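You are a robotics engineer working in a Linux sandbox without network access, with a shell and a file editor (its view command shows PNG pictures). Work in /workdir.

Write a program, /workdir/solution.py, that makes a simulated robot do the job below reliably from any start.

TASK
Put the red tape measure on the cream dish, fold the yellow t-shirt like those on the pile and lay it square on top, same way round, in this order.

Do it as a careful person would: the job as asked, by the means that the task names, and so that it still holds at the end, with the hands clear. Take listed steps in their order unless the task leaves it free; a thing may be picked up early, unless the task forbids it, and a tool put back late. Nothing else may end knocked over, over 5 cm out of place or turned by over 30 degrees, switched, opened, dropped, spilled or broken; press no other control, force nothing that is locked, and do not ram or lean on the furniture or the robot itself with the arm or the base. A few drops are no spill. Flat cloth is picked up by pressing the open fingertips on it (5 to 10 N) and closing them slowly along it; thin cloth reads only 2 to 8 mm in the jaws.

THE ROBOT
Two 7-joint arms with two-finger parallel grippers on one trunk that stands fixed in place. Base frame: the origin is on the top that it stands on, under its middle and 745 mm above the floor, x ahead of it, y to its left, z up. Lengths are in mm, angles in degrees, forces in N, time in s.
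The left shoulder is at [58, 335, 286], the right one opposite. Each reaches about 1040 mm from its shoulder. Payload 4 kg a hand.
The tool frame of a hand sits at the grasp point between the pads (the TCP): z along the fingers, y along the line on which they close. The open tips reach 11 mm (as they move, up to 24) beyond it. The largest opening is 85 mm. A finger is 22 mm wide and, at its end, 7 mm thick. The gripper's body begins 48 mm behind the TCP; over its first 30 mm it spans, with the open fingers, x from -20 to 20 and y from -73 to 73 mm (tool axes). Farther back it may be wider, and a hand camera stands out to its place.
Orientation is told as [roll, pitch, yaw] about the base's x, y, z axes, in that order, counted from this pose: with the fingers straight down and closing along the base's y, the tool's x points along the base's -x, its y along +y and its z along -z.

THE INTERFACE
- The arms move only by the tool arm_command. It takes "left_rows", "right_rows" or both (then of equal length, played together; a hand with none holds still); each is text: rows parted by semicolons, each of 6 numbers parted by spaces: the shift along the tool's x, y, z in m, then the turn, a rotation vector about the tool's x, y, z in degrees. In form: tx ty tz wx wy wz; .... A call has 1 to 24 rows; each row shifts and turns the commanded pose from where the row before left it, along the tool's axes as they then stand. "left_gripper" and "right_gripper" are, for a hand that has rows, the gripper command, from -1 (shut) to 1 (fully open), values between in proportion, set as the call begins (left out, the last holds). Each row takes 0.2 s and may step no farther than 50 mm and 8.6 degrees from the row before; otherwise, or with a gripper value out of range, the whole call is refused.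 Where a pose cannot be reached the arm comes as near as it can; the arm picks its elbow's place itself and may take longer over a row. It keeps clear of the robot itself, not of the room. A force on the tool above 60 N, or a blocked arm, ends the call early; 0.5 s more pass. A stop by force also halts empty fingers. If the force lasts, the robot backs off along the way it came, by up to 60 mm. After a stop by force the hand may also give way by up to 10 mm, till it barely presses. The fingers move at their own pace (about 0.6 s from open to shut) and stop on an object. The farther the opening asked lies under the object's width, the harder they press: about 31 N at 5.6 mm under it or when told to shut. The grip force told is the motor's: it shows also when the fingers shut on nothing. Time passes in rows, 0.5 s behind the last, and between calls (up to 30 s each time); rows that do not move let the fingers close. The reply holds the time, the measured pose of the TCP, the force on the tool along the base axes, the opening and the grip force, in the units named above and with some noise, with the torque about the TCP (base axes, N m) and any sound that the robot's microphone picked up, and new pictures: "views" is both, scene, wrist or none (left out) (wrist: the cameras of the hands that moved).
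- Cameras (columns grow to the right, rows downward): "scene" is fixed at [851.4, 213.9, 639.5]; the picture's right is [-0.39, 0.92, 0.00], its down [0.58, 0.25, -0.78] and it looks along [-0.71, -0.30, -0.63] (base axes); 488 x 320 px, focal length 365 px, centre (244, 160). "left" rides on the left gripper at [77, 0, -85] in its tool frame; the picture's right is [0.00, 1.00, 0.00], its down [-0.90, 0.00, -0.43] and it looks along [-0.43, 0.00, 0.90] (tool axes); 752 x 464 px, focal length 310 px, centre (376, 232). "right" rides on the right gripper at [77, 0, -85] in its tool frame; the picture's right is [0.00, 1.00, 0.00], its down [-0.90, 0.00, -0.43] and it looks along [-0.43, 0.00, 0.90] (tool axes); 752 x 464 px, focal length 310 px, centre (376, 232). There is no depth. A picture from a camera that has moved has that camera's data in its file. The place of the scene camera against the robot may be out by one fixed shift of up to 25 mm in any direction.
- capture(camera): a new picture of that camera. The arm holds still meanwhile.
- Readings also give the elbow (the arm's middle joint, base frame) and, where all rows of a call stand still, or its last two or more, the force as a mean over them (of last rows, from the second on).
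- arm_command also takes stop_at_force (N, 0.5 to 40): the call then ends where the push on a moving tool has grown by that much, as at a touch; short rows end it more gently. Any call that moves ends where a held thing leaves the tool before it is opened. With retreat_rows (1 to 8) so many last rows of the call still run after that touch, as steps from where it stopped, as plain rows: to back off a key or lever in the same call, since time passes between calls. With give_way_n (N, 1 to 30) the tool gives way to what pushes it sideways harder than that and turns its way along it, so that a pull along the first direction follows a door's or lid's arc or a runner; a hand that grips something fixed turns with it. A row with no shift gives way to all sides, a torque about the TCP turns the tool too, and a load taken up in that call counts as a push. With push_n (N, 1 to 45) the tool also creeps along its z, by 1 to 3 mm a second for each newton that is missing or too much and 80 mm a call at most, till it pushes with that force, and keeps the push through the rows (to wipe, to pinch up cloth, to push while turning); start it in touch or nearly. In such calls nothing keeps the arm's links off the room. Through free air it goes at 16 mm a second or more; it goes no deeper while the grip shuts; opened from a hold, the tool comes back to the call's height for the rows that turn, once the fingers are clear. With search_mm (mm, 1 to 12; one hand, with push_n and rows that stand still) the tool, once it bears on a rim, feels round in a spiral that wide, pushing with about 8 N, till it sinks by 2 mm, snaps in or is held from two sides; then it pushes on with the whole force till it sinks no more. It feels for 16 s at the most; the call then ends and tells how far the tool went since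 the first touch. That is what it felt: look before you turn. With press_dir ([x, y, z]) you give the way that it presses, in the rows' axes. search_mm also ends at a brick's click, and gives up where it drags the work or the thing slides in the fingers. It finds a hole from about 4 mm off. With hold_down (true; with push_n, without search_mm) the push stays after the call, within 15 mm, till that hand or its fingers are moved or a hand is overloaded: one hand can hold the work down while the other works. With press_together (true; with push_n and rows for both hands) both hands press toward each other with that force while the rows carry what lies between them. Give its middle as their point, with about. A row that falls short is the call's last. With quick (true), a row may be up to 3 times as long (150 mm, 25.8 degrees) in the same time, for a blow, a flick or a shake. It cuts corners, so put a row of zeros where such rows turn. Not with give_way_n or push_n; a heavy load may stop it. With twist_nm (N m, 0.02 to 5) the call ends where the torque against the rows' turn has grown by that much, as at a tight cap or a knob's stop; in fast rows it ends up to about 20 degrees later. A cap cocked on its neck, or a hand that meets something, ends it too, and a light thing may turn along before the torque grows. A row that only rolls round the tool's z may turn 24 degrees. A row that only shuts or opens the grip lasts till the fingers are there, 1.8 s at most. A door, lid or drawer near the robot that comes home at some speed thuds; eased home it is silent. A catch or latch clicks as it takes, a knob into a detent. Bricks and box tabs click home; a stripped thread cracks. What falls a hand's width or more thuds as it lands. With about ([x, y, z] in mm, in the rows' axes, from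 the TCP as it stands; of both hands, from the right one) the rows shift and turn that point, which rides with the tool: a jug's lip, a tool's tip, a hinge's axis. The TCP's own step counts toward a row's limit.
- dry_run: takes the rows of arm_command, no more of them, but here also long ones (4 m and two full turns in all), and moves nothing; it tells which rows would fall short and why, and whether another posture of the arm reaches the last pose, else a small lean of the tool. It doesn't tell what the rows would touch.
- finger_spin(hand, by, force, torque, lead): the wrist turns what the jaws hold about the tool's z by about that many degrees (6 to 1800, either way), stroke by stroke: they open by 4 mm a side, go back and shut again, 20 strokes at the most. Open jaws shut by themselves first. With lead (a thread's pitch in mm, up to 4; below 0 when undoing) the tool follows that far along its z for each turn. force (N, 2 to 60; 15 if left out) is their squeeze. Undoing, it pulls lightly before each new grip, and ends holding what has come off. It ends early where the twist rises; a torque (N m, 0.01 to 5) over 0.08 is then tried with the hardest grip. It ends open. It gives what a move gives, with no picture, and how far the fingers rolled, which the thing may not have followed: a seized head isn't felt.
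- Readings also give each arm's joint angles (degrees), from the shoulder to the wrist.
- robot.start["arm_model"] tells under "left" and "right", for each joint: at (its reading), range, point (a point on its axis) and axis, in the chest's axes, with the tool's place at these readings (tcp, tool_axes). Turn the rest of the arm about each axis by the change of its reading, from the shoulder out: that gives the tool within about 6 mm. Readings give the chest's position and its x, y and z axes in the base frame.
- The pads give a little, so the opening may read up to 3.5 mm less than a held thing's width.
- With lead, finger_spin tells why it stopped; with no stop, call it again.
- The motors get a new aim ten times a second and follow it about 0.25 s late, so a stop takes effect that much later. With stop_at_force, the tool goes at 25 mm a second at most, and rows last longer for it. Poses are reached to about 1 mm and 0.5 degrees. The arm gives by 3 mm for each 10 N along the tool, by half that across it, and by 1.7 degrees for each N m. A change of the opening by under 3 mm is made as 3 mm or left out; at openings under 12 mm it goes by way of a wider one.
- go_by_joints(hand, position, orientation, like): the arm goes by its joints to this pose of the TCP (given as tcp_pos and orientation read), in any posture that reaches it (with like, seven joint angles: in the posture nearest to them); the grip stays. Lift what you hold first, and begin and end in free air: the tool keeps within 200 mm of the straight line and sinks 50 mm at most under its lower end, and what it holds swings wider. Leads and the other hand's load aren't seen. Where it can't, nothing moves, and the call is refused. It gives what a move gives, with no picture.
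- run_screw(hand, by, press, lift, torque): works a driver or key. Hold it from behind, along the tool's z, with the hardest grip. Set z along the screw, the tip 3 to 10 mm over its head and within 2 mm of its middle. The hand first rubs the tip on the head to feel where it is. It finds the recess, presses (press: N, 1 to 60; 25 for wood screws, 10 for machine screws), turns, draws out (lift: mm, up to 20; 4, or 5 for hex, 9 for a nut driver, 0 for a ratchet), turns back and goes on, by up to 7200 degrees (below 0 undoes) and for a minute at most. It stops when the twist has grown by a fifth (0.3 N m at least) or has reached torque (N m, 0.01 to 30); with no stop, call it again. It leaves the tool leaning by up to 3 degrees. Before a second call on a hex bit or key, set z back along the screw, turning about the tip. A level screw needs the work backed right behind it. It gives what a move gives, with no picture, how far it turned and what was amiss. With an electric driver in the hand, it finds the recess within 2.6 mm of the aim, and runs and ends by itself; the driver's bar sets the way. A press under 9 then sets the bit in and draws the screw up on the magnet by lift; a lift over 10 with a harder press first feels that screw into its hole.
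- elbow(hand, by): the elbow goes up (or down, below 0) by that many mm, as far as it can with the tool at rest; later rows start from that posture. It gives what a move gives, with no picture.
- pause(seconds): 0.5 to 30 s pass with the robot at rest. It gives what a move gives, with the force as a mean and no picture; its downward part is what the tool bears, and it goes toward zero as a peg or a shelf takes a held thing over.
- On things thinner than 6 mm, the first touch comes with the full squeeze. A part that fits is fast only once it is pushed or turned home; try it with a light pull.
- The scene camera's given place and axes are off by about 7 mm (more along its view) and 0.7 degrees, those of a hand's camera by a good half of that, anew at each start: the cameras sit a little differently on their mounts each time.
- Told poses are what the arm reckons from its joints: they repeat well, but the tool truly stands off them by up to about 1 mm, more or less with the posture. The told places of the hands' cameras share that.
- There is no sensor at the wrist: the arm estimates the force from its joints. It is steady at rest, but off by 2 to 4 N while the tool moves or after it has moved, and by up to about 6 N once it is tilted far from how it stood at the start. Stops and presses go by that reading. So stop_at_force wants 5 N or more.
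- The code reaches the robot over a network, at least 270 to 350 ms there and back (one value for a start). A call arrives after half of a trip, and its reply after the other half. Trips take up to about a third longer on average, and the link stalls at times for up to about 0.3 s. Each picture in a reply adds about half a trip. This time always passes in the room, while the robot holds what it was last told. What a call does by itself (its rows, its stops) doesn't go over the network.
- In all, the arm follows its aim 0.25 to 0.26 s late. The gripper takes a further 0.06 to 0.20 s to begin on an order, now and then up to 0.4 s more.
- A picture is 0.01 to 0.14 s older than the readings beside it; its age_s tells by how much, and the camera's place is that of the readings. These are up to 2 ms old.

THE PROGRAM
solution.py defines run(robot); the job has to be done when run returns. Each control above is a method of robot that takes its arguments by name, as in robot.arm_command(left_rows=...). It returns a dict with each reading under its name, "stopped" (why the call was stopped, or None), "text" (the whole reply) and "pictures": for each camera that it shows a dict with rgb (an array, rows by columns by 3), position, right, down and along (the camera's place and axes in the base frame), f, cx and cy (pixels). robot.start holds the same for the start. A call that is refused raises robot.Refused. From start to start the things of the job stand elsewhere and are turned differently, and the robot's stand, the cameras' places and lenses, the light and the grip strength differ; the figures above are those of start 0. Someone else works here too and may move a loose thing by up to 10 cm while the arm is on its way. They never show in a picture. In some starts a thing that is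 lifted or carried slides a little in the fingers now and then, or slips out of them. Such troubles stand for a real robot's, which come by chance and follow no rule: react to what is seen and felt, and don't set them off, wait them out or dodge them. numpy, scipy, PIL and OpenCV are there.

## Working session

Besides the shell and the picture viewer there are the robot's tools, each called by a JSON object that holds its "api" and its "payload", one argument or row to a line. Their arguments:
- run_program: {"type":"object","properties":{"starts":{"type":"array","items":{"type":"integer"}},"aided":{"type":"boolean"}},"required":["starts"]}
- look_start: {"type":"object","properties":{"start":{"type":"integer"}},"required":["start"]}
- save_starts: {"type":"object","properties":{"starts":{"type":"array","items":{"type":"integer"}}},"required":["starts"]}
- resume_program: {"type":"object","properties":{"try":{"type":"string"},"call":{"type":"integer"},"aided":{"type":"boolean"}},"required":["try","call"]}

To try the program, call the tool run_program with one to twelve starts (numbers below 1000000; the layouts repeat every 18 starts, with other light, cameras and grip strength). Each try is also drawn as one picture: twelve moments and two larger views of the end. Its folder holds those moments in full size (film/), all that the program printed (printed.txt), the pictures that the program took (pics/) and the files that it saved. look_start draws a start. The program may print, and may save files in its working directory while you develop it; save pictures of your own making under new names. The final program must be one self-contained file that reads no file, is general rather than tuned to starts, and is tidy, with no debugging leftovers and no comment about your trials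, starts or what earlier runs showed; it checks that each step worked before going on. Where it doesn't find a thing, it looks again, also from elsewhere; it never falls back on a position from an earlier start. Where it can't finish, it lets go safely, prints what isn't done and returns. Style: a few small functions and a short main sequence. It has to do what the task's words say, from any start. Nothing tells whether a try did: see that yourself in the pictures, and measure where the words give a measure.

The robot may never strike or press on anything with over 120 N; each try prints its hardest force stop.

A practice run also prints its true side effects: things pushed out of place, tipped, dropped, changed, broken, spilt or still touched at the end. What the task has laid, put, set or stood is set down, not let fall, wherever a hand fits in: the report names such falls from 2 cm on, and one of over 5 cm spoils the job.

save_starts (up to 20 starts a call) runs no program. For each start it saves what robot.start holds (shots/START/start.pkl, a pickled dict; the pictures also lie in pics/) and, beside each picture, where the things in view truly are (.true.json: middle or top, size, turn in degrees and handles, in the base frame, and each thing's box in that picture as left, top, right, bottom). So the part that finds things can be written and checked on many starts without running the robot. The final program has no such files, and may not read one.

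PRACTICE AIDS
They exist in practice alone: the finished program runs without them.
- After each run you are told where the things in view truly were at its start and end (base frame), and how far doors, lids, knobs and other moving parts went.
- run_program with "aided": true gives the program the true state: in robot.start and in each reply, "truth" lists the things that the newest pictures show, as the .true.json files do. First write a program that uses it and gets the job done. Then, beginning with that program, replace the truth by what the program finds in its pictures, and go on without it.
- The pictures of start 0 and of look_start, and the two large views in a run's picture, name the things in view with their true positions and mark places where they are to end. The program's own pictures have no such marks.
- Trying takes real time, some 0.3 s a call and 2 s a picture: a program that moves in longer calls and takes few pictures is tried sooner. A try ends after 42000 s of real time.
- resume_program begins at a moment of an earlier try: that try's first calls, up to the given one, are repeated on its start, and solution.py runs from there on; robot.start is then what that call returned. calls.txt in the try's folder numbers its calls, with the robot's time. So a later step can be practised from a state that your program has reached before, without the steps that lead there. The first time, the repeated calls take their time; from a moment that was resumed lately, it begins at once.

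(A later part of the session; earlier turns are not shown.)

View /workdir/dev/v.png

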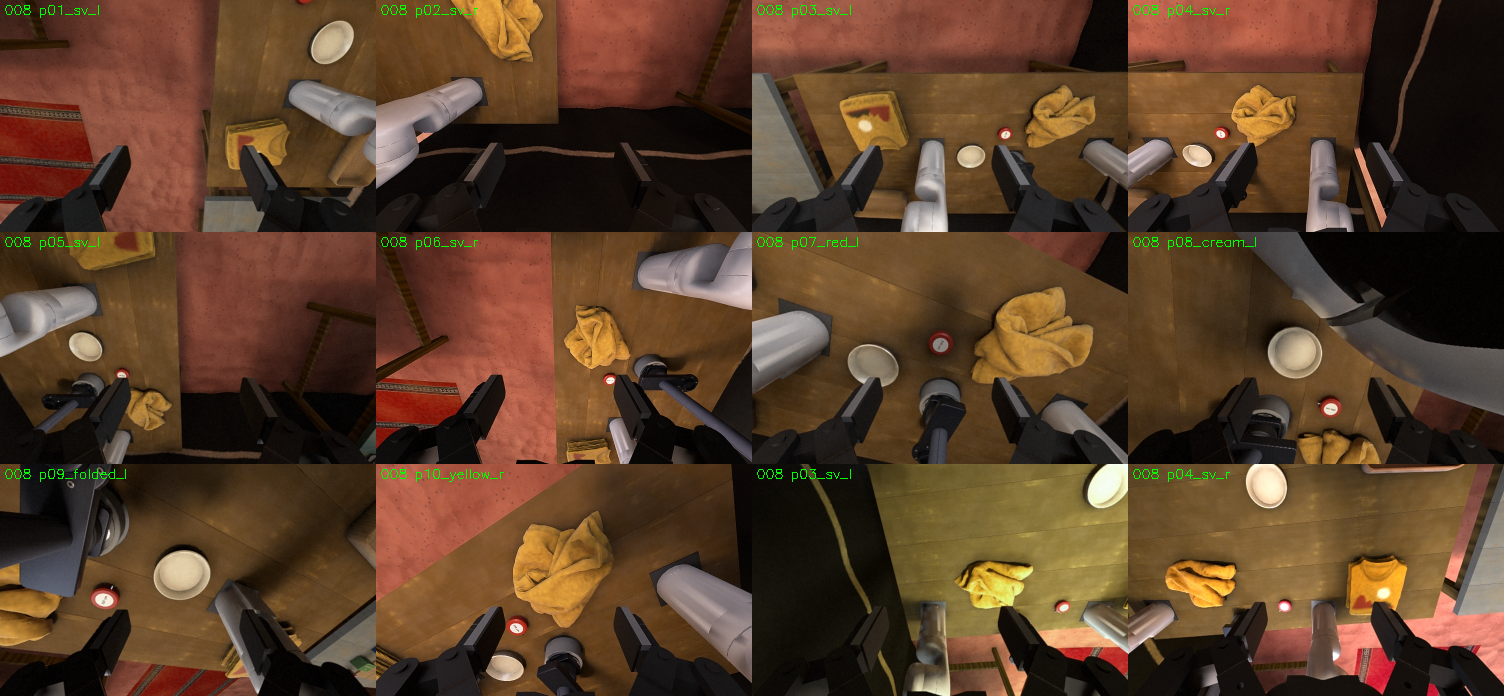

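```bash
cd /workdir && ls dev runs | head -100 && cat solution.py
```

```text
dev:
__pycache__
a.png
base.py
geo.py
layouts.py
lg.sh
m0.png
m12.png
m16.png
m4.png
m8.png
mont.py
ov.py
t1.py
t2.py
tile.py
v.png

runs:
002_start0
003_start0
004_start16
004_start17
004_start8
005_start14
005_start32
005_start50
005_start68
006_start24
006_start42
006_start6
006_start60
007_start24
007_start42
007_start6
007_start60
007_start78
007_start96
008_start0
008_start1
008_start10
008_start11
008_start13
008_start15
008_start17
008_start3
008_start4
008_start5
008_start6
008_start7
import sys; sys.path.insert(0, '/workdir/dev')
from base import *
def run(robot):
    s = quiet(); b = Bot(robot)
    def show(): print('    ', *(f"{h} sw {swivel(b, h):.0f} {np.round(b.last[h + '_joint angles'])}" for h in HANDS))
    def unwind(h):
        q = b.cmd[h]; W = q[:3] - 310 * axes(q)[:, 2]; j = b.last[h + '_joint angles']
        like = [-SIDE[h] * ang(W[:2] - SH[h]), 0, 0, j[3], 0, j[5], j[6]]
        try:
            b.last = robot.go_by_joints(hand=h, position=q[:3].tolist(), orientation=Rot.from_matrix(axes(q) @ DOWN).as_euler('xyz', degrees=True).tolist(), like=like)
            b.log('joints', [h]); show()
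        except robot.Refused as e: print('refused', e)
    for c, p in robot.start['pictures'].items(): pickle.dump(dict(p, truth=b.truth), open(f'p00_start_{c[0]}.pkl', 'wb'))
    for l, r in (((450, 250, 90), (380, -250, -90)), ((380, 300, 180), (380, -300, -180)), ((400, 330, 270), (330, -250, -270))):
        b.go(left=P(l, 430, l[2]), right=P(r, 430, r[2])); show()
        b.pic('left', 'sv'); b.pic('right', 'sv')
    for h in HANDS: unwind(h)
    if s == 6:
        b.go(left=P((389, 440), 180, 85)); show()
        a = b.cmd['left']; e = P((434, 57), 281, 220)
        for i in range(1, 18): b.go(left=a + (e - a) * i / 17); show()
        unwind('left')
    for name in ('red tape measure', 'cream dish', 'folded yellow t-shirt', 'yellow t-shirt'):
        c = np.array(b.truth[name]['centre'][:2]); h = 'left' if c[1] > 0 and name != 'yellow t-shirt' else 'right'
        if np.linalg.norm(b.cmd[other(h)][:2] - c) < 400: park(b, other(h))
        yaw = ang(SH[h] - c) if np.linalg.norm(c) > 300 else ang(-c)
        look(b, h, c, name.split()[0], z=230, back=60, yaw=yaw); show()
```

```bash
cd /workdir && cat dev/base.py dev/geo.py dev/ov.py dev/tile.py dev/lg.sh dev/layouts.py
```

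```text
import time, pickle, os
import numpy as np, cv2
from scipy.spatial.transform import Rotation as Rot

DOWN = np.diag([-1.0, 1.0, -1.0])
HANDS = ("left", "right")
SH = {"left": np.array([58., 335.]), "right": np.array([58., -335.])}
SIDE = {"left": 1, "right": -1}
def other(h): return "left" if h == "right" else "right"
def unit(v): v = np.asarray(v, float); return v / (np.linalg.norm(v) + 1e-9)
def ang(v): return float(np.degrees(np.arctan2(v[1], v[0])))
def vec(a): return np.array([np.cos(np.radians(a)), np.sin(np.radians(a))])
def perp(v): return np.array([-v[1], v[0]])
def wrap(a, period=360): return (a + period / 2) % period - period / 2
def P(xy, z, yaw, lean=(0, 0)):
    """lean: horizontal vector (degrees) toward which the fingers point"""
    return np.array([xy[0], xy[1], z, yaw, lean[0], lean[1]], float)
def axes(q):
    return (Rot.from_rotvec([q[5], -q[4], 0], degrees=True) * Rot.from_euler("z", q[3], degrees=True)).as_matrix() @ DOWN
def yaw_for(h, xy, yaw, period=360, pref=165):
    mid = ang(np.asarray(xy[:2]) - SH[h]) + SIDE[h] * pref
    return mid + wrap(yaw - mid, period)

class Bot:
    def __init__(s, robot):
        s.r = robot; s.last = robot.start; s.cmd = {}
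        s.cmd = {h: s.pose(h) for h in HANDS}
        s.n = 0; s.t0 = time.time(); s.truth = {}; s.note(robot.start)
    def note(s, r):
        new = {}
        for t in r.get("truth") or []:
            if t["name"] not in new or t["centre"][2] > new[t["name"]]["centre"][2]: new[t["name"]] = t
        s.truth.update(new)
    @property
    def own(s): return np.array(s.truth["yellow t-shirt"]["own_corners"] + [s.truth["yellow t-shirt"]["neck"]])
    def pose(s, h):
        p = np.array(s.last[h + "_tcp_pos"], float)
        R = Rot.from_euler("xyz", s.last[h + "_orientation"], degrees=True)
        z = R.apply([0, 0, -1]); lean = unit(z[:2]) * np.degrees(np.arccos(np.clip(-z[2], -1, 1)))
        yaw = ang((Rot.from_rotvec([lean[1], -lean[0], 0], degrees=True).inv() * R).apply([1, 0, 0]))
        near = s.cmd[h][3] if h in s.cmd else ang(p[:2] - SH[h]) + SIDE[h] * (170 - s.last[h + "_joint angles"][6])
        return P(p, p[2], near + wrap(yaw - near), lean)
    def log(s, tag="", hands=HANDS):
        l = s.last
        print(f"[{time.time()-s.t0:5.0f} {l['time_s']:6.1f}] {tag}", *(f"{h[0]}: {np.round(s.pose(h)).astype(int).tolist()} z={l[h+'_tcp_pos'][2]} F={l[h+'_wrist_force']} w={l[h+'_gripper_width']}" for h in hands), (l["stopped"] or "")[:90], *(t for t in l["text"].split("\n") if "reach" in t or "sound" in t or "heard" in t), flush=True)
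    def rows(s, paths, step=45, turn=8.3, hold=0):
        poses = {h: [s.cmd[h]] for h in paths}
        for i in range(max(len(p) for p in paths.values())):
            seg = {h: (poses[h][-1], p[min(i, len(p) - 1)] - poses[h][-1]) for h, p in paths.items()}
            n = max(max(1, int(np.ceil(np.linalg.norm(d[:3]) / step)), int(np.ceil((abs(d[3]) ** 2 + d[4] ** 2 + d[5] ** 2 + abs(d[3]) * np.linalg.norm(d[4:])) ** .5 / turn))) for _, d in seg.values())
            for h, (q, d) in seg.items(): poses[h] += [q + d * k / n for k in range(1, n + 1)]
        rows = {}
        for h, ps in poses.items():
            ps += [ps[-1]] * hold
            rows[h] = [" ".join(f"{v:.6f}" for v in (*(axes(a).T @ (b - a)[:3] / 1000), *Rot.from_matrix(axes(a).T @ axes(b)).as_rotvec(degrees=True))) for a, b in zip(ps, ps[1:])]
        return rows
    def dry(s, **kw):
        rows = s.rows({h: np.atleast_2d(kw[h]) for h in HANDS if h in kw}, 150, 40)
        t = s.r.dry_run(**{h + "_rows": ";".join(r) for h, r in rows.items()})["text"]
        return t
    def go(s, step=45, turn=8.3, grip={}, hold=0, **kw):
        paths = {h: np.atleast_2d(kw.pop(h)) for h in HANDS if h in kw}
        for h in grip: paths.setdefault(h, np.atleast_2d(s.cmd[h]))
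        rows = s.rows(paths, step, turn, hold)
        n = len(next(iter(rows.values())))
        for i in range(0, n, 24):
            a = {h + "_rows": ";".join(r[i:i + 24]) for h, r in rows.items()}
            if i == 0: a.update({h + "_gripper": g / 42.5 - 1 for h, g in grip.items()})
            s.last = s.r.arm_command(**a, **kw); s.note(s.last)
            if s.last["stopped"]: break
        for h in paths:
            s.cmd[h] = paths[h][-1].copy()
            if s.last["stopped"] or "push_n" in kw or np.linalg.norm((s.pose(h) - s.cmd[h])[:3]) > 6 or f"{h} hand out of reach" in s.last["text"]: s.cmd[h] = s.pose(h)
        s.log("go", list(paths))
        return s.last
    def up(s, h, dz): return s.cmd[h] + [0, 0, dz, 0, 0, 0]
    def pic(s, cam, name):
        r = s.r.capture(camera=cam); s.note(r)
        p = dict(r["pictures"][cam]); p["truth"] = dict(s.truth); p["state"] = {k: v for k, v in s.last.items() if k not in ("pictures", "text", "arm_model", "truth")}
        s.n += 1
        pickle.dump(p, open(f"p{s.n:02d}_{name}_{cam[0]}.pkl", "wb"))
        t = s.truth.get("yellow t-shirt")
        if t: print(f"    pic {s.n} {name}", s.own.astype(int).tolist(), t["lies_open"], t["top_z"])
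        return p

def quiet():
    import sys
    sys.stdout = open("log.txt", "a", buffering=1)
    return int(os.getcwd().split("start")[-1].split("_")[0])
def swivel(b, h):
    S = np.array([*SH[h], 286.]); q = b.pose(h); W = q[:3] - 310 * axes(q)[:, 2]; E = np.array(b.last[h + "_elbow"])
    a = unit(W - S); u = unit([0, 0, 1] - a * a[2]); v = np.cross(u, a)
    return np.degrees(np.arctan2((E - S) @ v, (E - S) @ u)) * SIDE[h]

U, V = vec(40), vec(130)
def T(u, v): return u * U + (v - 451) * V
def invT(p): return np.round([np.dot(p[:2], U), np.dot(p[:2], V) + 451, *p[2:3]]).astype(int).tolist()
def pinch(b, tz, w=50, above=110, push=7, **pts):
    """pts: hand=(xy, closing direction[, lean])"""
    q = {h: P(a[0], tz + 28, yaw_for(h, a[0], a[1] + 90, 180), *a[2:]) for h, a in pts.items()}
    b.go(**{h: [v + [0, 0, above, 0, 0, 0], v] for h, v in q.items()}, grip={h: w for h in q})
    b.go(**{h: b.cmd[h] for h in q}, hold=2, push_n=push)
    b.go(grip={h: 0 for h in q}, hold=3, push_n=push)

def lean_for(h, xy, z=25):
    r = np.asarray(xy[:2]) - SH[h]; d = np.linalg.norm(r)
    for a in sorted(np.arange(-50, 62, 2), key=abs):
        wr, wz = d - 310 * np.sin(np.radians(a)), z + 310 * np.cos(np.radians(a)) - 286
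        D = np.hypot(wr, wz)
        if not 256 < D < 715 or wr < 150: continue
        el = np.degrees(np.arctan2(wz, wr) - np.arccos((314.4**2 + D**2 - 420.8**2) / (2 * 314.4 * D)))
        if el + 90 - a < 112: return a * r / d
    return 0 * r
def Q(h, xy, z, yaw, period=360):
    return P(xy, z, yaw_for(h, xy, yaw, period), lean_for(h, xy, z))
def pinch(b, tz, w=50, above=90, push=7, **pts):
    """pts: hand=(xy, closing direction)"""
    q = {h: Q(h, a[0], tz + 27, a[1] + 90, 180) for h, a in pts.items()}
    b.go(**{h: [v + [0, 0, above, 0, 0, 0], v] for h, v in q.items()}, grip={h: w for h in q})
    b.go(**{h: b.cmd[h] for h in q}, hold=2, push_n=push)
    b.go(grip={h: 0 for h in q}, hold=3, push_n=push)
def tape_away(b, tz):
    t = np.array(b.truth['red tape measure']['centre']); d = np.array(b.truth['cream dish']['centre']); y = b.truth['red tape measure']['yaw']
    b.go(left=[Q('left', t, 120, y, 180), Q('left', t, tz + 26, y, 180)]); b.go(grip={'left': 40}, hold=2)
    y = b.cmd['left'][3]
    b.go(left=[b.up('left', 80), P(d, 110, y), P(d, tz + 33, y)]); b.go(grip={'left': 70}, hold=1); b.go(left=b.up('left', 150), grip={'left': 85})
def pair(b, m, u, half, z, turn=True):
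    out = {}
    for h in HANDS:
        xy = m + SIDE[h] * half * u
        out[h] = P(xy, z, b.cmd[h][3], lean_for(h, xy, z))
        if turn: out[h][3] = yaw_for(h, xy, ang(u), 180)
    return out
def stretch(b, m, u, half0, half1, z, turn=True):
    b.go(**{h: [b.up(h, max(0, min(150, z - b.cmd[h][2]))), q] for h, q in pair(b, m, u, half0, z, turn).items()})
    b.go(**pair(b, m, u, half1, z, False), step=5, stop_at_force=5)
    half = np.linalg.norm((b.cmd['left'] - b.cmd['right'])[:2]) / 2
    print('half', half)
    return half - 4
def lay(b, m, u, d, half, hang, tz, drag=90, step=35):
    """end with hands' middle at m, moving along d"""
    path = [pair(b, m - d * s, u, half, tz + z, False) for s, z in ((hang + drag, hang + 50), (hang - 10, hang - 50), (40, 45), (0, 30))]
    b.go(**{h: [p[h] for p in path] for h in HANDS}, step=step)
def release(b, hands=HANDS, w=45, dz=100):
    b.go(grip={h: w for h in hands}, hold=1)
    b.go(**{h: b.up(h, dz) for h in hands})
def look(b, h, c, name, z=380, yaw=None, back=90):
    yaw = yaw_for(h, c, ang(SH[h] - c) if yaw is None else yaw)
    xy = c - back * vec(yaw)
    b.go(**{h: P(xy, z, yaw, lean_for(h, xy, z))}, grip={h: 85})
    return b.pic(h, name)
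def park(b, h): b.go(**{h: P((330, SIDE[h] * 400), 350, SIDE[h] * 170)})
import numpy as np, cv2, pickle, json
def project(p, P):
    d = np.asarray(P, float) - p['position']
    z = d @ p['along']
    return np.stack([p['cx'] + p['f'] * (d @ p['right']) / z, p['cy'] + p['f'] * (d @ p['down']) / z], -1), z
def unproject(p, uv, z):
    uv = np.asarray(uv, float)
    r = p['along'] + ((uv[..., :1] - p['cx']) * p['right'] + (uv[..., 1:] - p['cy']) * p['down']) / p['f']
    return p['position'] + r * ((z - p['position'][2]) / r[..., 2:])
def ortho(p, z, x0, x1, y0, y1, res):
    X, Y = np.meshgrid(np.arange(x0, x1, res), np.arange(y0, y1, res), indexing='ij')
    uv, d = project(p, np.stack([X, Y, np.full_like(X, z, dtype=float)], -1))
    uv[d < 10] = -10
    uv = uv.astype(np.float32) - 0.5
    im = cv2.remap(p['rgb'], uv[..., 0], uv[..., 1], cv2.INTER_LINEAR)
    h, w = p['rgb'].shape[:2]
    return im, (uv[..., 0] >= 0) & (uv[..., 0] <= w - 1) & (uv[..., 1] >= 0) & (uv[..., 1] <= h - 1)
def truth(s):
    seen = {}
    for k in ('scene', 'right', 'left'):
        for t in json.load(open(f'/workdir/shots/{s}/pics/000_{k}.true.json'))['things']:
            if t['name'] not in seen or t['centre'][2] > seen[t['name']]['centre'][2]: seen[t['name']] = t
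    return seen
def L(f): return pickle.load(open(f, 'rb'))
# ov.py run pattern [res]: ortho views in layout-6 table frame, one row per start, truth corners marked
import sys, glob, re; sys.path.insert(0,'/workdir/dev')
from geo import *
from base import U,V,T
def view(p,res=2.0,box=(-100,560,-60,480),dz=2,marks=True):
    z=p['truth']['cream dish']['foot_top_z'][0]+dz
    u,v=np.meshgrid(np.arange(box[0],box[1],res),np.arange(box[3],box[2],-res))
    X=u[...,None]*U+(v[...,None]-451)*V
    uv,d=project(p,np.dstack([X,np.full(u.shape,z)])); uv[d<10]=-9; uv=uv.astype(np.float32)-.5
    im=cv2.remap(p['rgb'],uv[...,0],uv[...,1],cv2.INTER_CUBIC)
    t=p['truth'].get('yellow t-shirt')
    if t and marks:
        for i,c in enumerate(t['own_corners']+[t['neck']]):
            c=unproject(p,project(p,c)[0],z)[:2]
            q=(int((c@U-box[0])/res),int((box[3]-c@V-451)/res))
            cv2.circle(im,q,2,(0,80,255),-1); cv2.putText(im,str(i),(q[0]+3,q[1]-3),0,0.4,(0,255,255),1)
    return im
if __name__=='__main__':
    res=float(sys.argv[3]) if len(sys.argv)>3 else 2.0
    box=eval(sys.argv[4]) if len(sys.argv)>4 else (-100,560,-60,480)
    R=[]
    for d in sorted(glob.glob(f'/workdir/runs/{sys.argv[1]}*'),key=lambda d:[int(x) for x in re.findall(r'\d+',d)]):
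        I=[]
        for f in sorted(glob.glob(d+'/'+sys.argv[2])):
            im=view(L(f),res,box); cv2.putText(im,d.split('/')[-1]+' '+f.split('/')[-1][:-4],(3,12),0,0.4,(0,255,0),1); I.append(im)
        if I: R.append(np.hstack(I))
    W=max(r.shape[1] for r in R); R=[np.pad(r,((0,0),(0,W-r.shape[1]),(0,0))) for r in R]
    n=max(1,1700//W)
    while len(R)%n and len(R)>n: R.append(R[0]*0)
    cv2.imwrite('/workdir/dev/v.png',np.vstack([np.hstack(R[i:i+n]) for i in range(0,len(R),n)])[...,::-1])
import sys, cv2, numpy as np, pickle
# tile.py out cols scale files...
out, cols, sc = sys.argv[1], int(sys.argv[2]), float(sys.argv[3])
ims=[]
for f in sys.argv[4:]:
    im = pickle.load(open(f,'rb'))['rgb'][...,::-1] if f.endswith('.pkl') else cv2.imread(f)
    ims.append((f,im))
H=max(i.shape[0] for _,i in ims); W=max(i.shape[1] for _,i in ims)
H,W=int(H*sc),int(W*sc)
T=[]
for f,im in ims:
    k=min(H/im.shape[0],W/im.shape[1]); im=cv2.resize(im,None,fx=k,fy=k,interpolation=cv2.INTER_AREA if k<1 else cv2.INTER_CUBIC)[:H,:W]
    t=np.zeros((H,W,3),np.uint8); t[:im.shape[0],:im.shape[1]]=im
    p=f.split('/'); cv2.putText(t,(p[1][:3]+' ' if p[0]=='runs' else '')+p[-1][:-4],(4,14),0,0.45,(0,255,0),1); T.append(t)
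while len(T)%cols: T.append(np.zeros_like(T[0]))
cv2.imwrite(out,np.vstack([np.hstack(T[i:i+cols]) for i in range(0,len(T),cols)]))
sed -E 's/hand out of reach, approached as far as the arm can//g; s/\(1 is at the shoulder\)//g; s/, /,/g; s/ +/ /g' "$@" | cut -c1-240
import sys; sys.path.insert(0,'/workdir/dev')
from geo import *
E={0:('right',142,0,355,225),1:('right',147,0,395,250),2:('right',150,0,345,210),3:('left',68,0,340,240),4:('right',0,25,330,255),5:('left',0,25,335,250),6:('right',0,25,335,315),7:('right',63,60,520,62),8:('right',70,0,325,220),9:('right',85,0,430,280),10:('right',63,109,520,110),11:('right',152,0,520,312),12:('right',105,0,430,280),13:('right',48,0,370,235),14:('right',58,0,350,240),15:('right',72,0,350,265),16:('right',88,0,360,268)}
def edge(s):
    k,a,b,c,d=E[s]; p=L(f'/workdir/shots/{s}/start.pkl')['pictures'][k]; z=truth(s)['cream dish']['foot_top_z'][0]
    P=unproject(p,np.array([[a,b],[c,d]])*[752/520,464/320],z)[:,:2]
    u=P[1]-P[0]; u/=np.linalg.norm(u); n=np.array([u[1],-u[0]])
    return u,n,P[0]@n
if __name__=='__main__':
    T=[]
    for s in E:
        u,n,d=edge(s); t=truth(s); f=lambda P:np.round([np.dot(P[:2],u),d-np.dot(P[:2],n)]).astype(int).tolist()
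        pile=t.get('folded yellow t-shirt',{'centre':[230,520],'corners':[[130,430],[330,430],[330,610],[130,610]]})
        print(s,'edge ang %.0f d %.0f'%(np.degrees(np.arctan2(u[1],u[0])),d),'R',f([60,-330]),'pole',f([0,0]),'L',f([60,330]),'heap',f(t['yellow t-shirt']['centre']),'dish',f(t['cream dish']['centre']),'pile',f(pile['centre']))
        im=np.full((200,320,3),255,np.uint8); g=lambda P:(int((f(P)[0]+350)/4),int(190-f(P)[1]/4))
        cv2.line(im,(0,190),(320,190),(0,0,0)); cv2.rectangle(im,(0,0),(319,199),(200,200,200))
        for c,r,col in (([0,0],45,(0,0,0)),([60,330],60,(99,99,99)),([60,-330],60,(99,99,99)),(t['cream dish']['centre'],56,(255,150,0)),(t['yellow t-shirt']['centre'],110,(200,240,240))): cv2.circle(im,g(c),r//4,col,-1)
        cv2.fillPoly(im,[np.array([g(c) for c in pile['corners']])],(0,200,255)); cv2.putText(im,str(s),(5,20),0,0.6,(0,0,255),2)
        cv2.rectangle(im,(75,190),(75+120,190-95),(0,160,0))
        T.append(im)
    T+=[im*0]*3
    cv2.imwrite('/workdir/dev/v.png',np.vstack([np.hstack(T[i:i+5]) for i in range(0,20,5)]))
```

```bash
cd /workdir && cat runs/007_start24/solution.py; bash dev/lg.sh runs/007_start24/log.txt | tail -50; tail -5 runs/007_start24/calls.txt; ls runs/007_start24; python3 dev/ov.py 007 'p*_l.pkl' 2.0
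```

```text
import sys; sys.path.insert(0, '/workdir/dev')
from base import *
def run(robot):
    s = quiet(); b = Bot(robot); k = s // 18
    tz = b.truth['cream dish']['foot_top_z'][0]
    tape_away(b, tz)
    ctr = lambda: np.array(b.truth['yellow t-shirt']['centre'][:2])
    o = b.own[:, :2]; d = unit(o[3] - ctr())
    pinch(b, tz, right=(o[3] + 22 * d, ang(d)))
    M = T(240, 320)
    def corner(i, close=None, inset=12):
        o = b.own[i, :2]; d = unit(ctr() - o)
        return (o + inset * d, ang(d) if close is None else close)
    yaw = [-150, -150, -60, -240, -300, -100][k]
    b.go(right=[b.up('right', 100), P(T(130, 215), 495, b.cmd['right'][3])])
    b.go(right=P(T(130, 215), 495, yaw), turn=23)
    path = [(T(400, 215), 480), (T(330, 215), 420), (T(20, 215), 200)]
    b.go(right=[P(xy, z, yaw, lean_for('right', xy, z)) for xy, z in path])
    look(b, 'left', T(280, 215), 'tail', z=280, yaw=220)
    side = k in (3, 5) and b.own[0, 2] < tz + 12
    pinch(b, tz, left=corner(0 if side else 1 if k < 2 else 1 + int(b.own[2, :2] @ U > b.own[1, :2] @ U), inset=5))
    half = stretch(b, T(240, 100), U, 110 if side else 190, 260, 380)
    b.pic('scene', 'taut')
    lay(b, M, U, V, half, 300, tz)
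    release(b, ['left']); look(b, 'left', T(260, 200), 'laid', yaw=220)
    if not side:
        pinch(b, tz, left=corner(2, None if k != 1 else 40))
        half = stretch(b, T(240, 100), U, 190, 260, 380)
        b.pic('scene', 'taut')
        lay(b, M, U, V, half, 290, tz)
        release(b)
    else: release(b, ['right'])
    park(b, 'right'); look(b, 'left', T(240, 220), 'laid', yaw=130)
    pinch(b, tz, **dict(zip(('right', 'left'), sorted([corner(0, 130, 18), corner(1, 130, 18)], key=lambda a: a[0] @ U))))
    half = stretch(b, T(240, 100), U, 100, 170, 420)
    b.pic('scene', 'taut')
    lay(b, T(240, 400), U, V, half, 350, tz)
    release(b); park(b, 'right'); look(b, 'left', T(240, 220), 'laid', yaw=130)
[ 6 10.8] go l: [431,170,23,85,0,0] z=22.6 F=[1.3,1.7,0.6] w=52.0 
[ 9 13.8] go l: [391,440,30,85,0,0] z=29.6 F=[0.5,0.8,1.1] w=52.0 
[ 9 15.3] go l: [391,440,30,85,0,0] z=29.7 F=[-0.4,0.3,1.0] w=70.0 
[ 10 16.9] go l: [391,440,180,85,0,0] z=179.5 F=[1.9,0.2,0.5] w=85.2 
[ 17 23.9] go r: [301,-28,25,-201,0,0] z=24.6 F=[-0.1,-0.5,0.9] w=50.4 
[ 30 25.3] go r: [301,-28,22,-201,0,0] z=21.7 F=[-0.7,-1.0,5.3] w=50.4 
[ 56 27.5] go r: [301,-28,25,-201,0,0] z=24.8 F=[0.3,-3.2,7.9] w=3.6 
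[ 89 30.7] go r: [252,-98,492,-201,0,0] z=492.4 F=[-0.9,0.1,-0.6] w=3.6 
[ 104 32.5] go r: [253,-98,492,-150,0,0] z=492.4 F=[-1.3,-0.2,-1.2] w=3.6 
[ 147 37.3] go r: [167,-169,198,-150,0,0] z=197.7 F=[1.0,-0.1,-0.5] w=3.6 
[ 189 41.6] go l: [434,56,280,220,0,0] z=279.6 F=[1.3,0.3,-0.9] w=85.2 
 pic 1 tail [[297,-12,11],[454,36,6],[399,25,-2],[165,-169,170],[259,-125,-2]] 0.32 197.0
[ 227 45.7] go l: [449,32,24,125,0,0] z=24.2 F=[1.8,0.5,0.7] w=49.9 
[ 244 47.1] go l: [449,32,22,125,0,0] z=21.5 F=[0.9,1.9,7.1] w=50.4 
[ 276 49.7] go l: [449,30,25,125,0,0] z=24.7 F=[1.1,-1.1,7.3] w=2.9 
[ 325 53.8] go l: [555,9,376,220,2,-1] z=376.2 F=[1.5,0.4,-2.7] w=2.4 r: [266,-238,377,-140,0,0] z=377.2 F=[2.0,0.1,-0.4] w=3.6 
[ 371 57.2] go l: [591,38,377,220,4,-3] z=376.7 F=[-0.8,-1.9,-0.1] w=2.4 r: [228,-270,378,-140,0,1] z=378.0 F=[4.0,2.0,0.0] w=3.6 stopped in row 12 (left hand): the force on the tool changed by as much as was asked; the 
half 238.1917557347441
 pic 2 taut [[445,-129,211],[593,40,360],[471,-57,73],[226,-270,350],[304,-211,156]] 0.14 377.0
[ 457 64.2] go l: [451,208,28,220,0,0] z=27.6 F=[-2.6,-2.9,0.3] w=2.4 r: [84,-99,27,-140,-1,-2] z=27.0 F=[3.3,1.8,3.0] w=3.6 
[ 481 66.2] go l: [451,208,28,220,0,0] z=27.8 F=[0.3,0.8,-0.6] w=44.9 
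[ 504 68.4] go l: [451,208,126,220,0,0] z=126.4 F=[2.1,1.6,-0.6] w=44.9 
[ 539 71.4] go l: [432,35,378,220,0,0] z=377.5 F=[2.1,1.4,0.5] w=84.8 
 pic 3 laid [[308,-84,7],[227,175,1],[467,-66,5],[81,-102,-2],[264,-224,0]] 0.56 35.0
[ 593 75.3] go l: [460,-62,22,130,1,0] z=21.7 F=[2.0,0.3,0.6] w=49.6 
[ 614 76.8] go l: [461,-62,20,130,0,0] z=19.9 F=[1.3,2.2,7.2] w=49.9 
[ 714 83.2] go l: [461,-63,23,130,1,0] z=22.8 F=[1.9,0.2,7.1] w=3.1 
[ 757 87.0] go l: [554,9,377,220,1,-1] z=376.6 F=[1.2,0.6,1.8] w=3.1 r: [263,-237,379,-140,0,-1] z=378.7 F=[-1.4,-0.7,0.6] w=3.6 
[ 788 90.0] go l: [584,33,376,220,4,-2] z=376.0 F=[-3.1,-1.1,1.3] w=3.1 r: [231,-263,380,-140,0,0] z=379.6 F=[2.5,1.7,-0.1] w=3.6 stopped in row 11 (right hand): the force on the tool changed by as much as was asked; the
half 230.7880467008636
 pic 4 taut [[267,-218,75],[493,-40,54],[590,38,365],[229,-264,351],[413,-135,284]] 0.12 379.0
[ 859 96.3] go l: [444,200,26,220,1,0] z=26.3 F=[-0.3,-2.6,2.2] w=3.1 r: [90,-94,29,-140,0,-2] z=28.7 F=[4.2,2.0,3.1] w=3.6 
[ 882 98.9] go l: [444,200,26,220,0,0] z=26.4 F=[1.6,1.1,1.1] w=45.1 r: [92,-93,30,-140,0,-2] z=30.0 F=[-0.6,-0.2,0.0] w=45.6 
[ 889 101.1] go l: [444,200,126,220,0,0] z=125.7 F=[2.9,1.3,0.1] w=45.1 r: [90,-94,127,-140,-1,-2] z=127.1 F=[-1.0,-2.1,-0.9] w=45.6 
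[ 891 104.0] go r: [329,-400,349,-170,-1,0] z=348.6 F=[-0.9,-1.6,-0.5] w=45.6 
[ 893 107.8] go l: [391,-90,378,130,1,0] z=378.4 F=[2.7,0.3,-0.4] w=85.2 
 pic 5 laid [[302,-292,-2],[538,-72,1],[348,190,2],[91,-101,-2],[285,-40,3]] 0.66 24.0
[ 897 111.9] go l: [524,-68,23,40,0,0] z=23.1 F=[1.8,1.9,-0.2] w=49.9 r: [296,-276,23,-140,-2,-1] z=23.2 F=[-0.1,-0.1,-0.2] w=50.4 
[ 904 113.3] go l: [526,-68,19,40,0,0] z=19.3 F=[0.9,3.6,8.0] w=50.4 r: [296,-276,19,-140,-2,0] z=19.0 F=[0.0,-0.6,6.8] w=50.9 
[ 955 119.7] go r: [295,-275,23,-140,-3,-1] z=22.8 F=[-0.4,-0.7,6.5] w=3.1 l: [525,-68,23,40,0,0] z=22.9 F=[1.3,2.0,7.0] w=3.1 
[ 978 122.7] go l: [484,-51,416,40,3,-3] z=416.0 F=[2.5,0.7,-0.7] w=3.1 r: [332,-180,418,-140,0,0] z=418.1 F=[-1.0,0.1,0.0] w=3.1 
[ 1001 126.5] go l: [538,-6,416,40,5,-4] z=415.7 F=[0.6,-1.6,-0.3] w=3.1 r: [279,-225,418,-140,0,0] z=417.6 F=[0.6,1.3,-0.6] w=3.1 
half 170.0
 pic 6 taut [[277,-227,397],[542,-5,400],[547,-42,56],[304,-219,65],[407,-127,2]] 0.1 411.0
[ 1042 132.6] go l: [342,222,24,40,0,0] z=24.1 F=[0.1,-1.6,0.7] w=3.1 r: [90,9,25,-140,0,0] z=24.8 F=[1.3,0.2,1.8] w=3.1 
[ 1053 134.2] go l: [342,222,23,40,0,0] z=23.1 F=[0.3,-1.1,-0.1] w=45.6 r: [90,8,25,-140,0,0] z=25.1 F=[0.3,0.1,0.9] w=45.6 
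[ 1060 135.8] go l: [342,222,123,40,0,0] z=123.2 F=[1.0,-0.7,-1.2] w=45.6 r: [90,8,125,-140,0,0] z=124.7 F=[0.6,-0.8,-1.2] w=45.6 
[ 1062 139.0] go r: [329,-401,349,-170,0,0] z=348.7 F=[-1.0,-0.9,0.2] w=45.6 
[ 1063 142.1] go l: [388,-92,376,130,0,0] z=375.7 F=[1.6,0.0,0.0] w=85.2 
 pic 7 laid [[96,11,11],[343,217,10],[548,-24,21],[315,-216,14],[458,-187,0]] 0.87 23.0
46 134.2 s arm_command
47 135.8 s arm_command
48 139.0 s arm_command
49 142.1 s arm_command
50 142.4 s capture
calls.txt
film
film.png
log.txt
p01_tail_l.pkl
p02_taut_s.pkl
p03_laid_l.pkl
p04_taut_s.pkl
p05_laid_l.pkl
p06_taut_s.pkl
p07_laid_l.pkl
pics
printed.txt
solution.py
```

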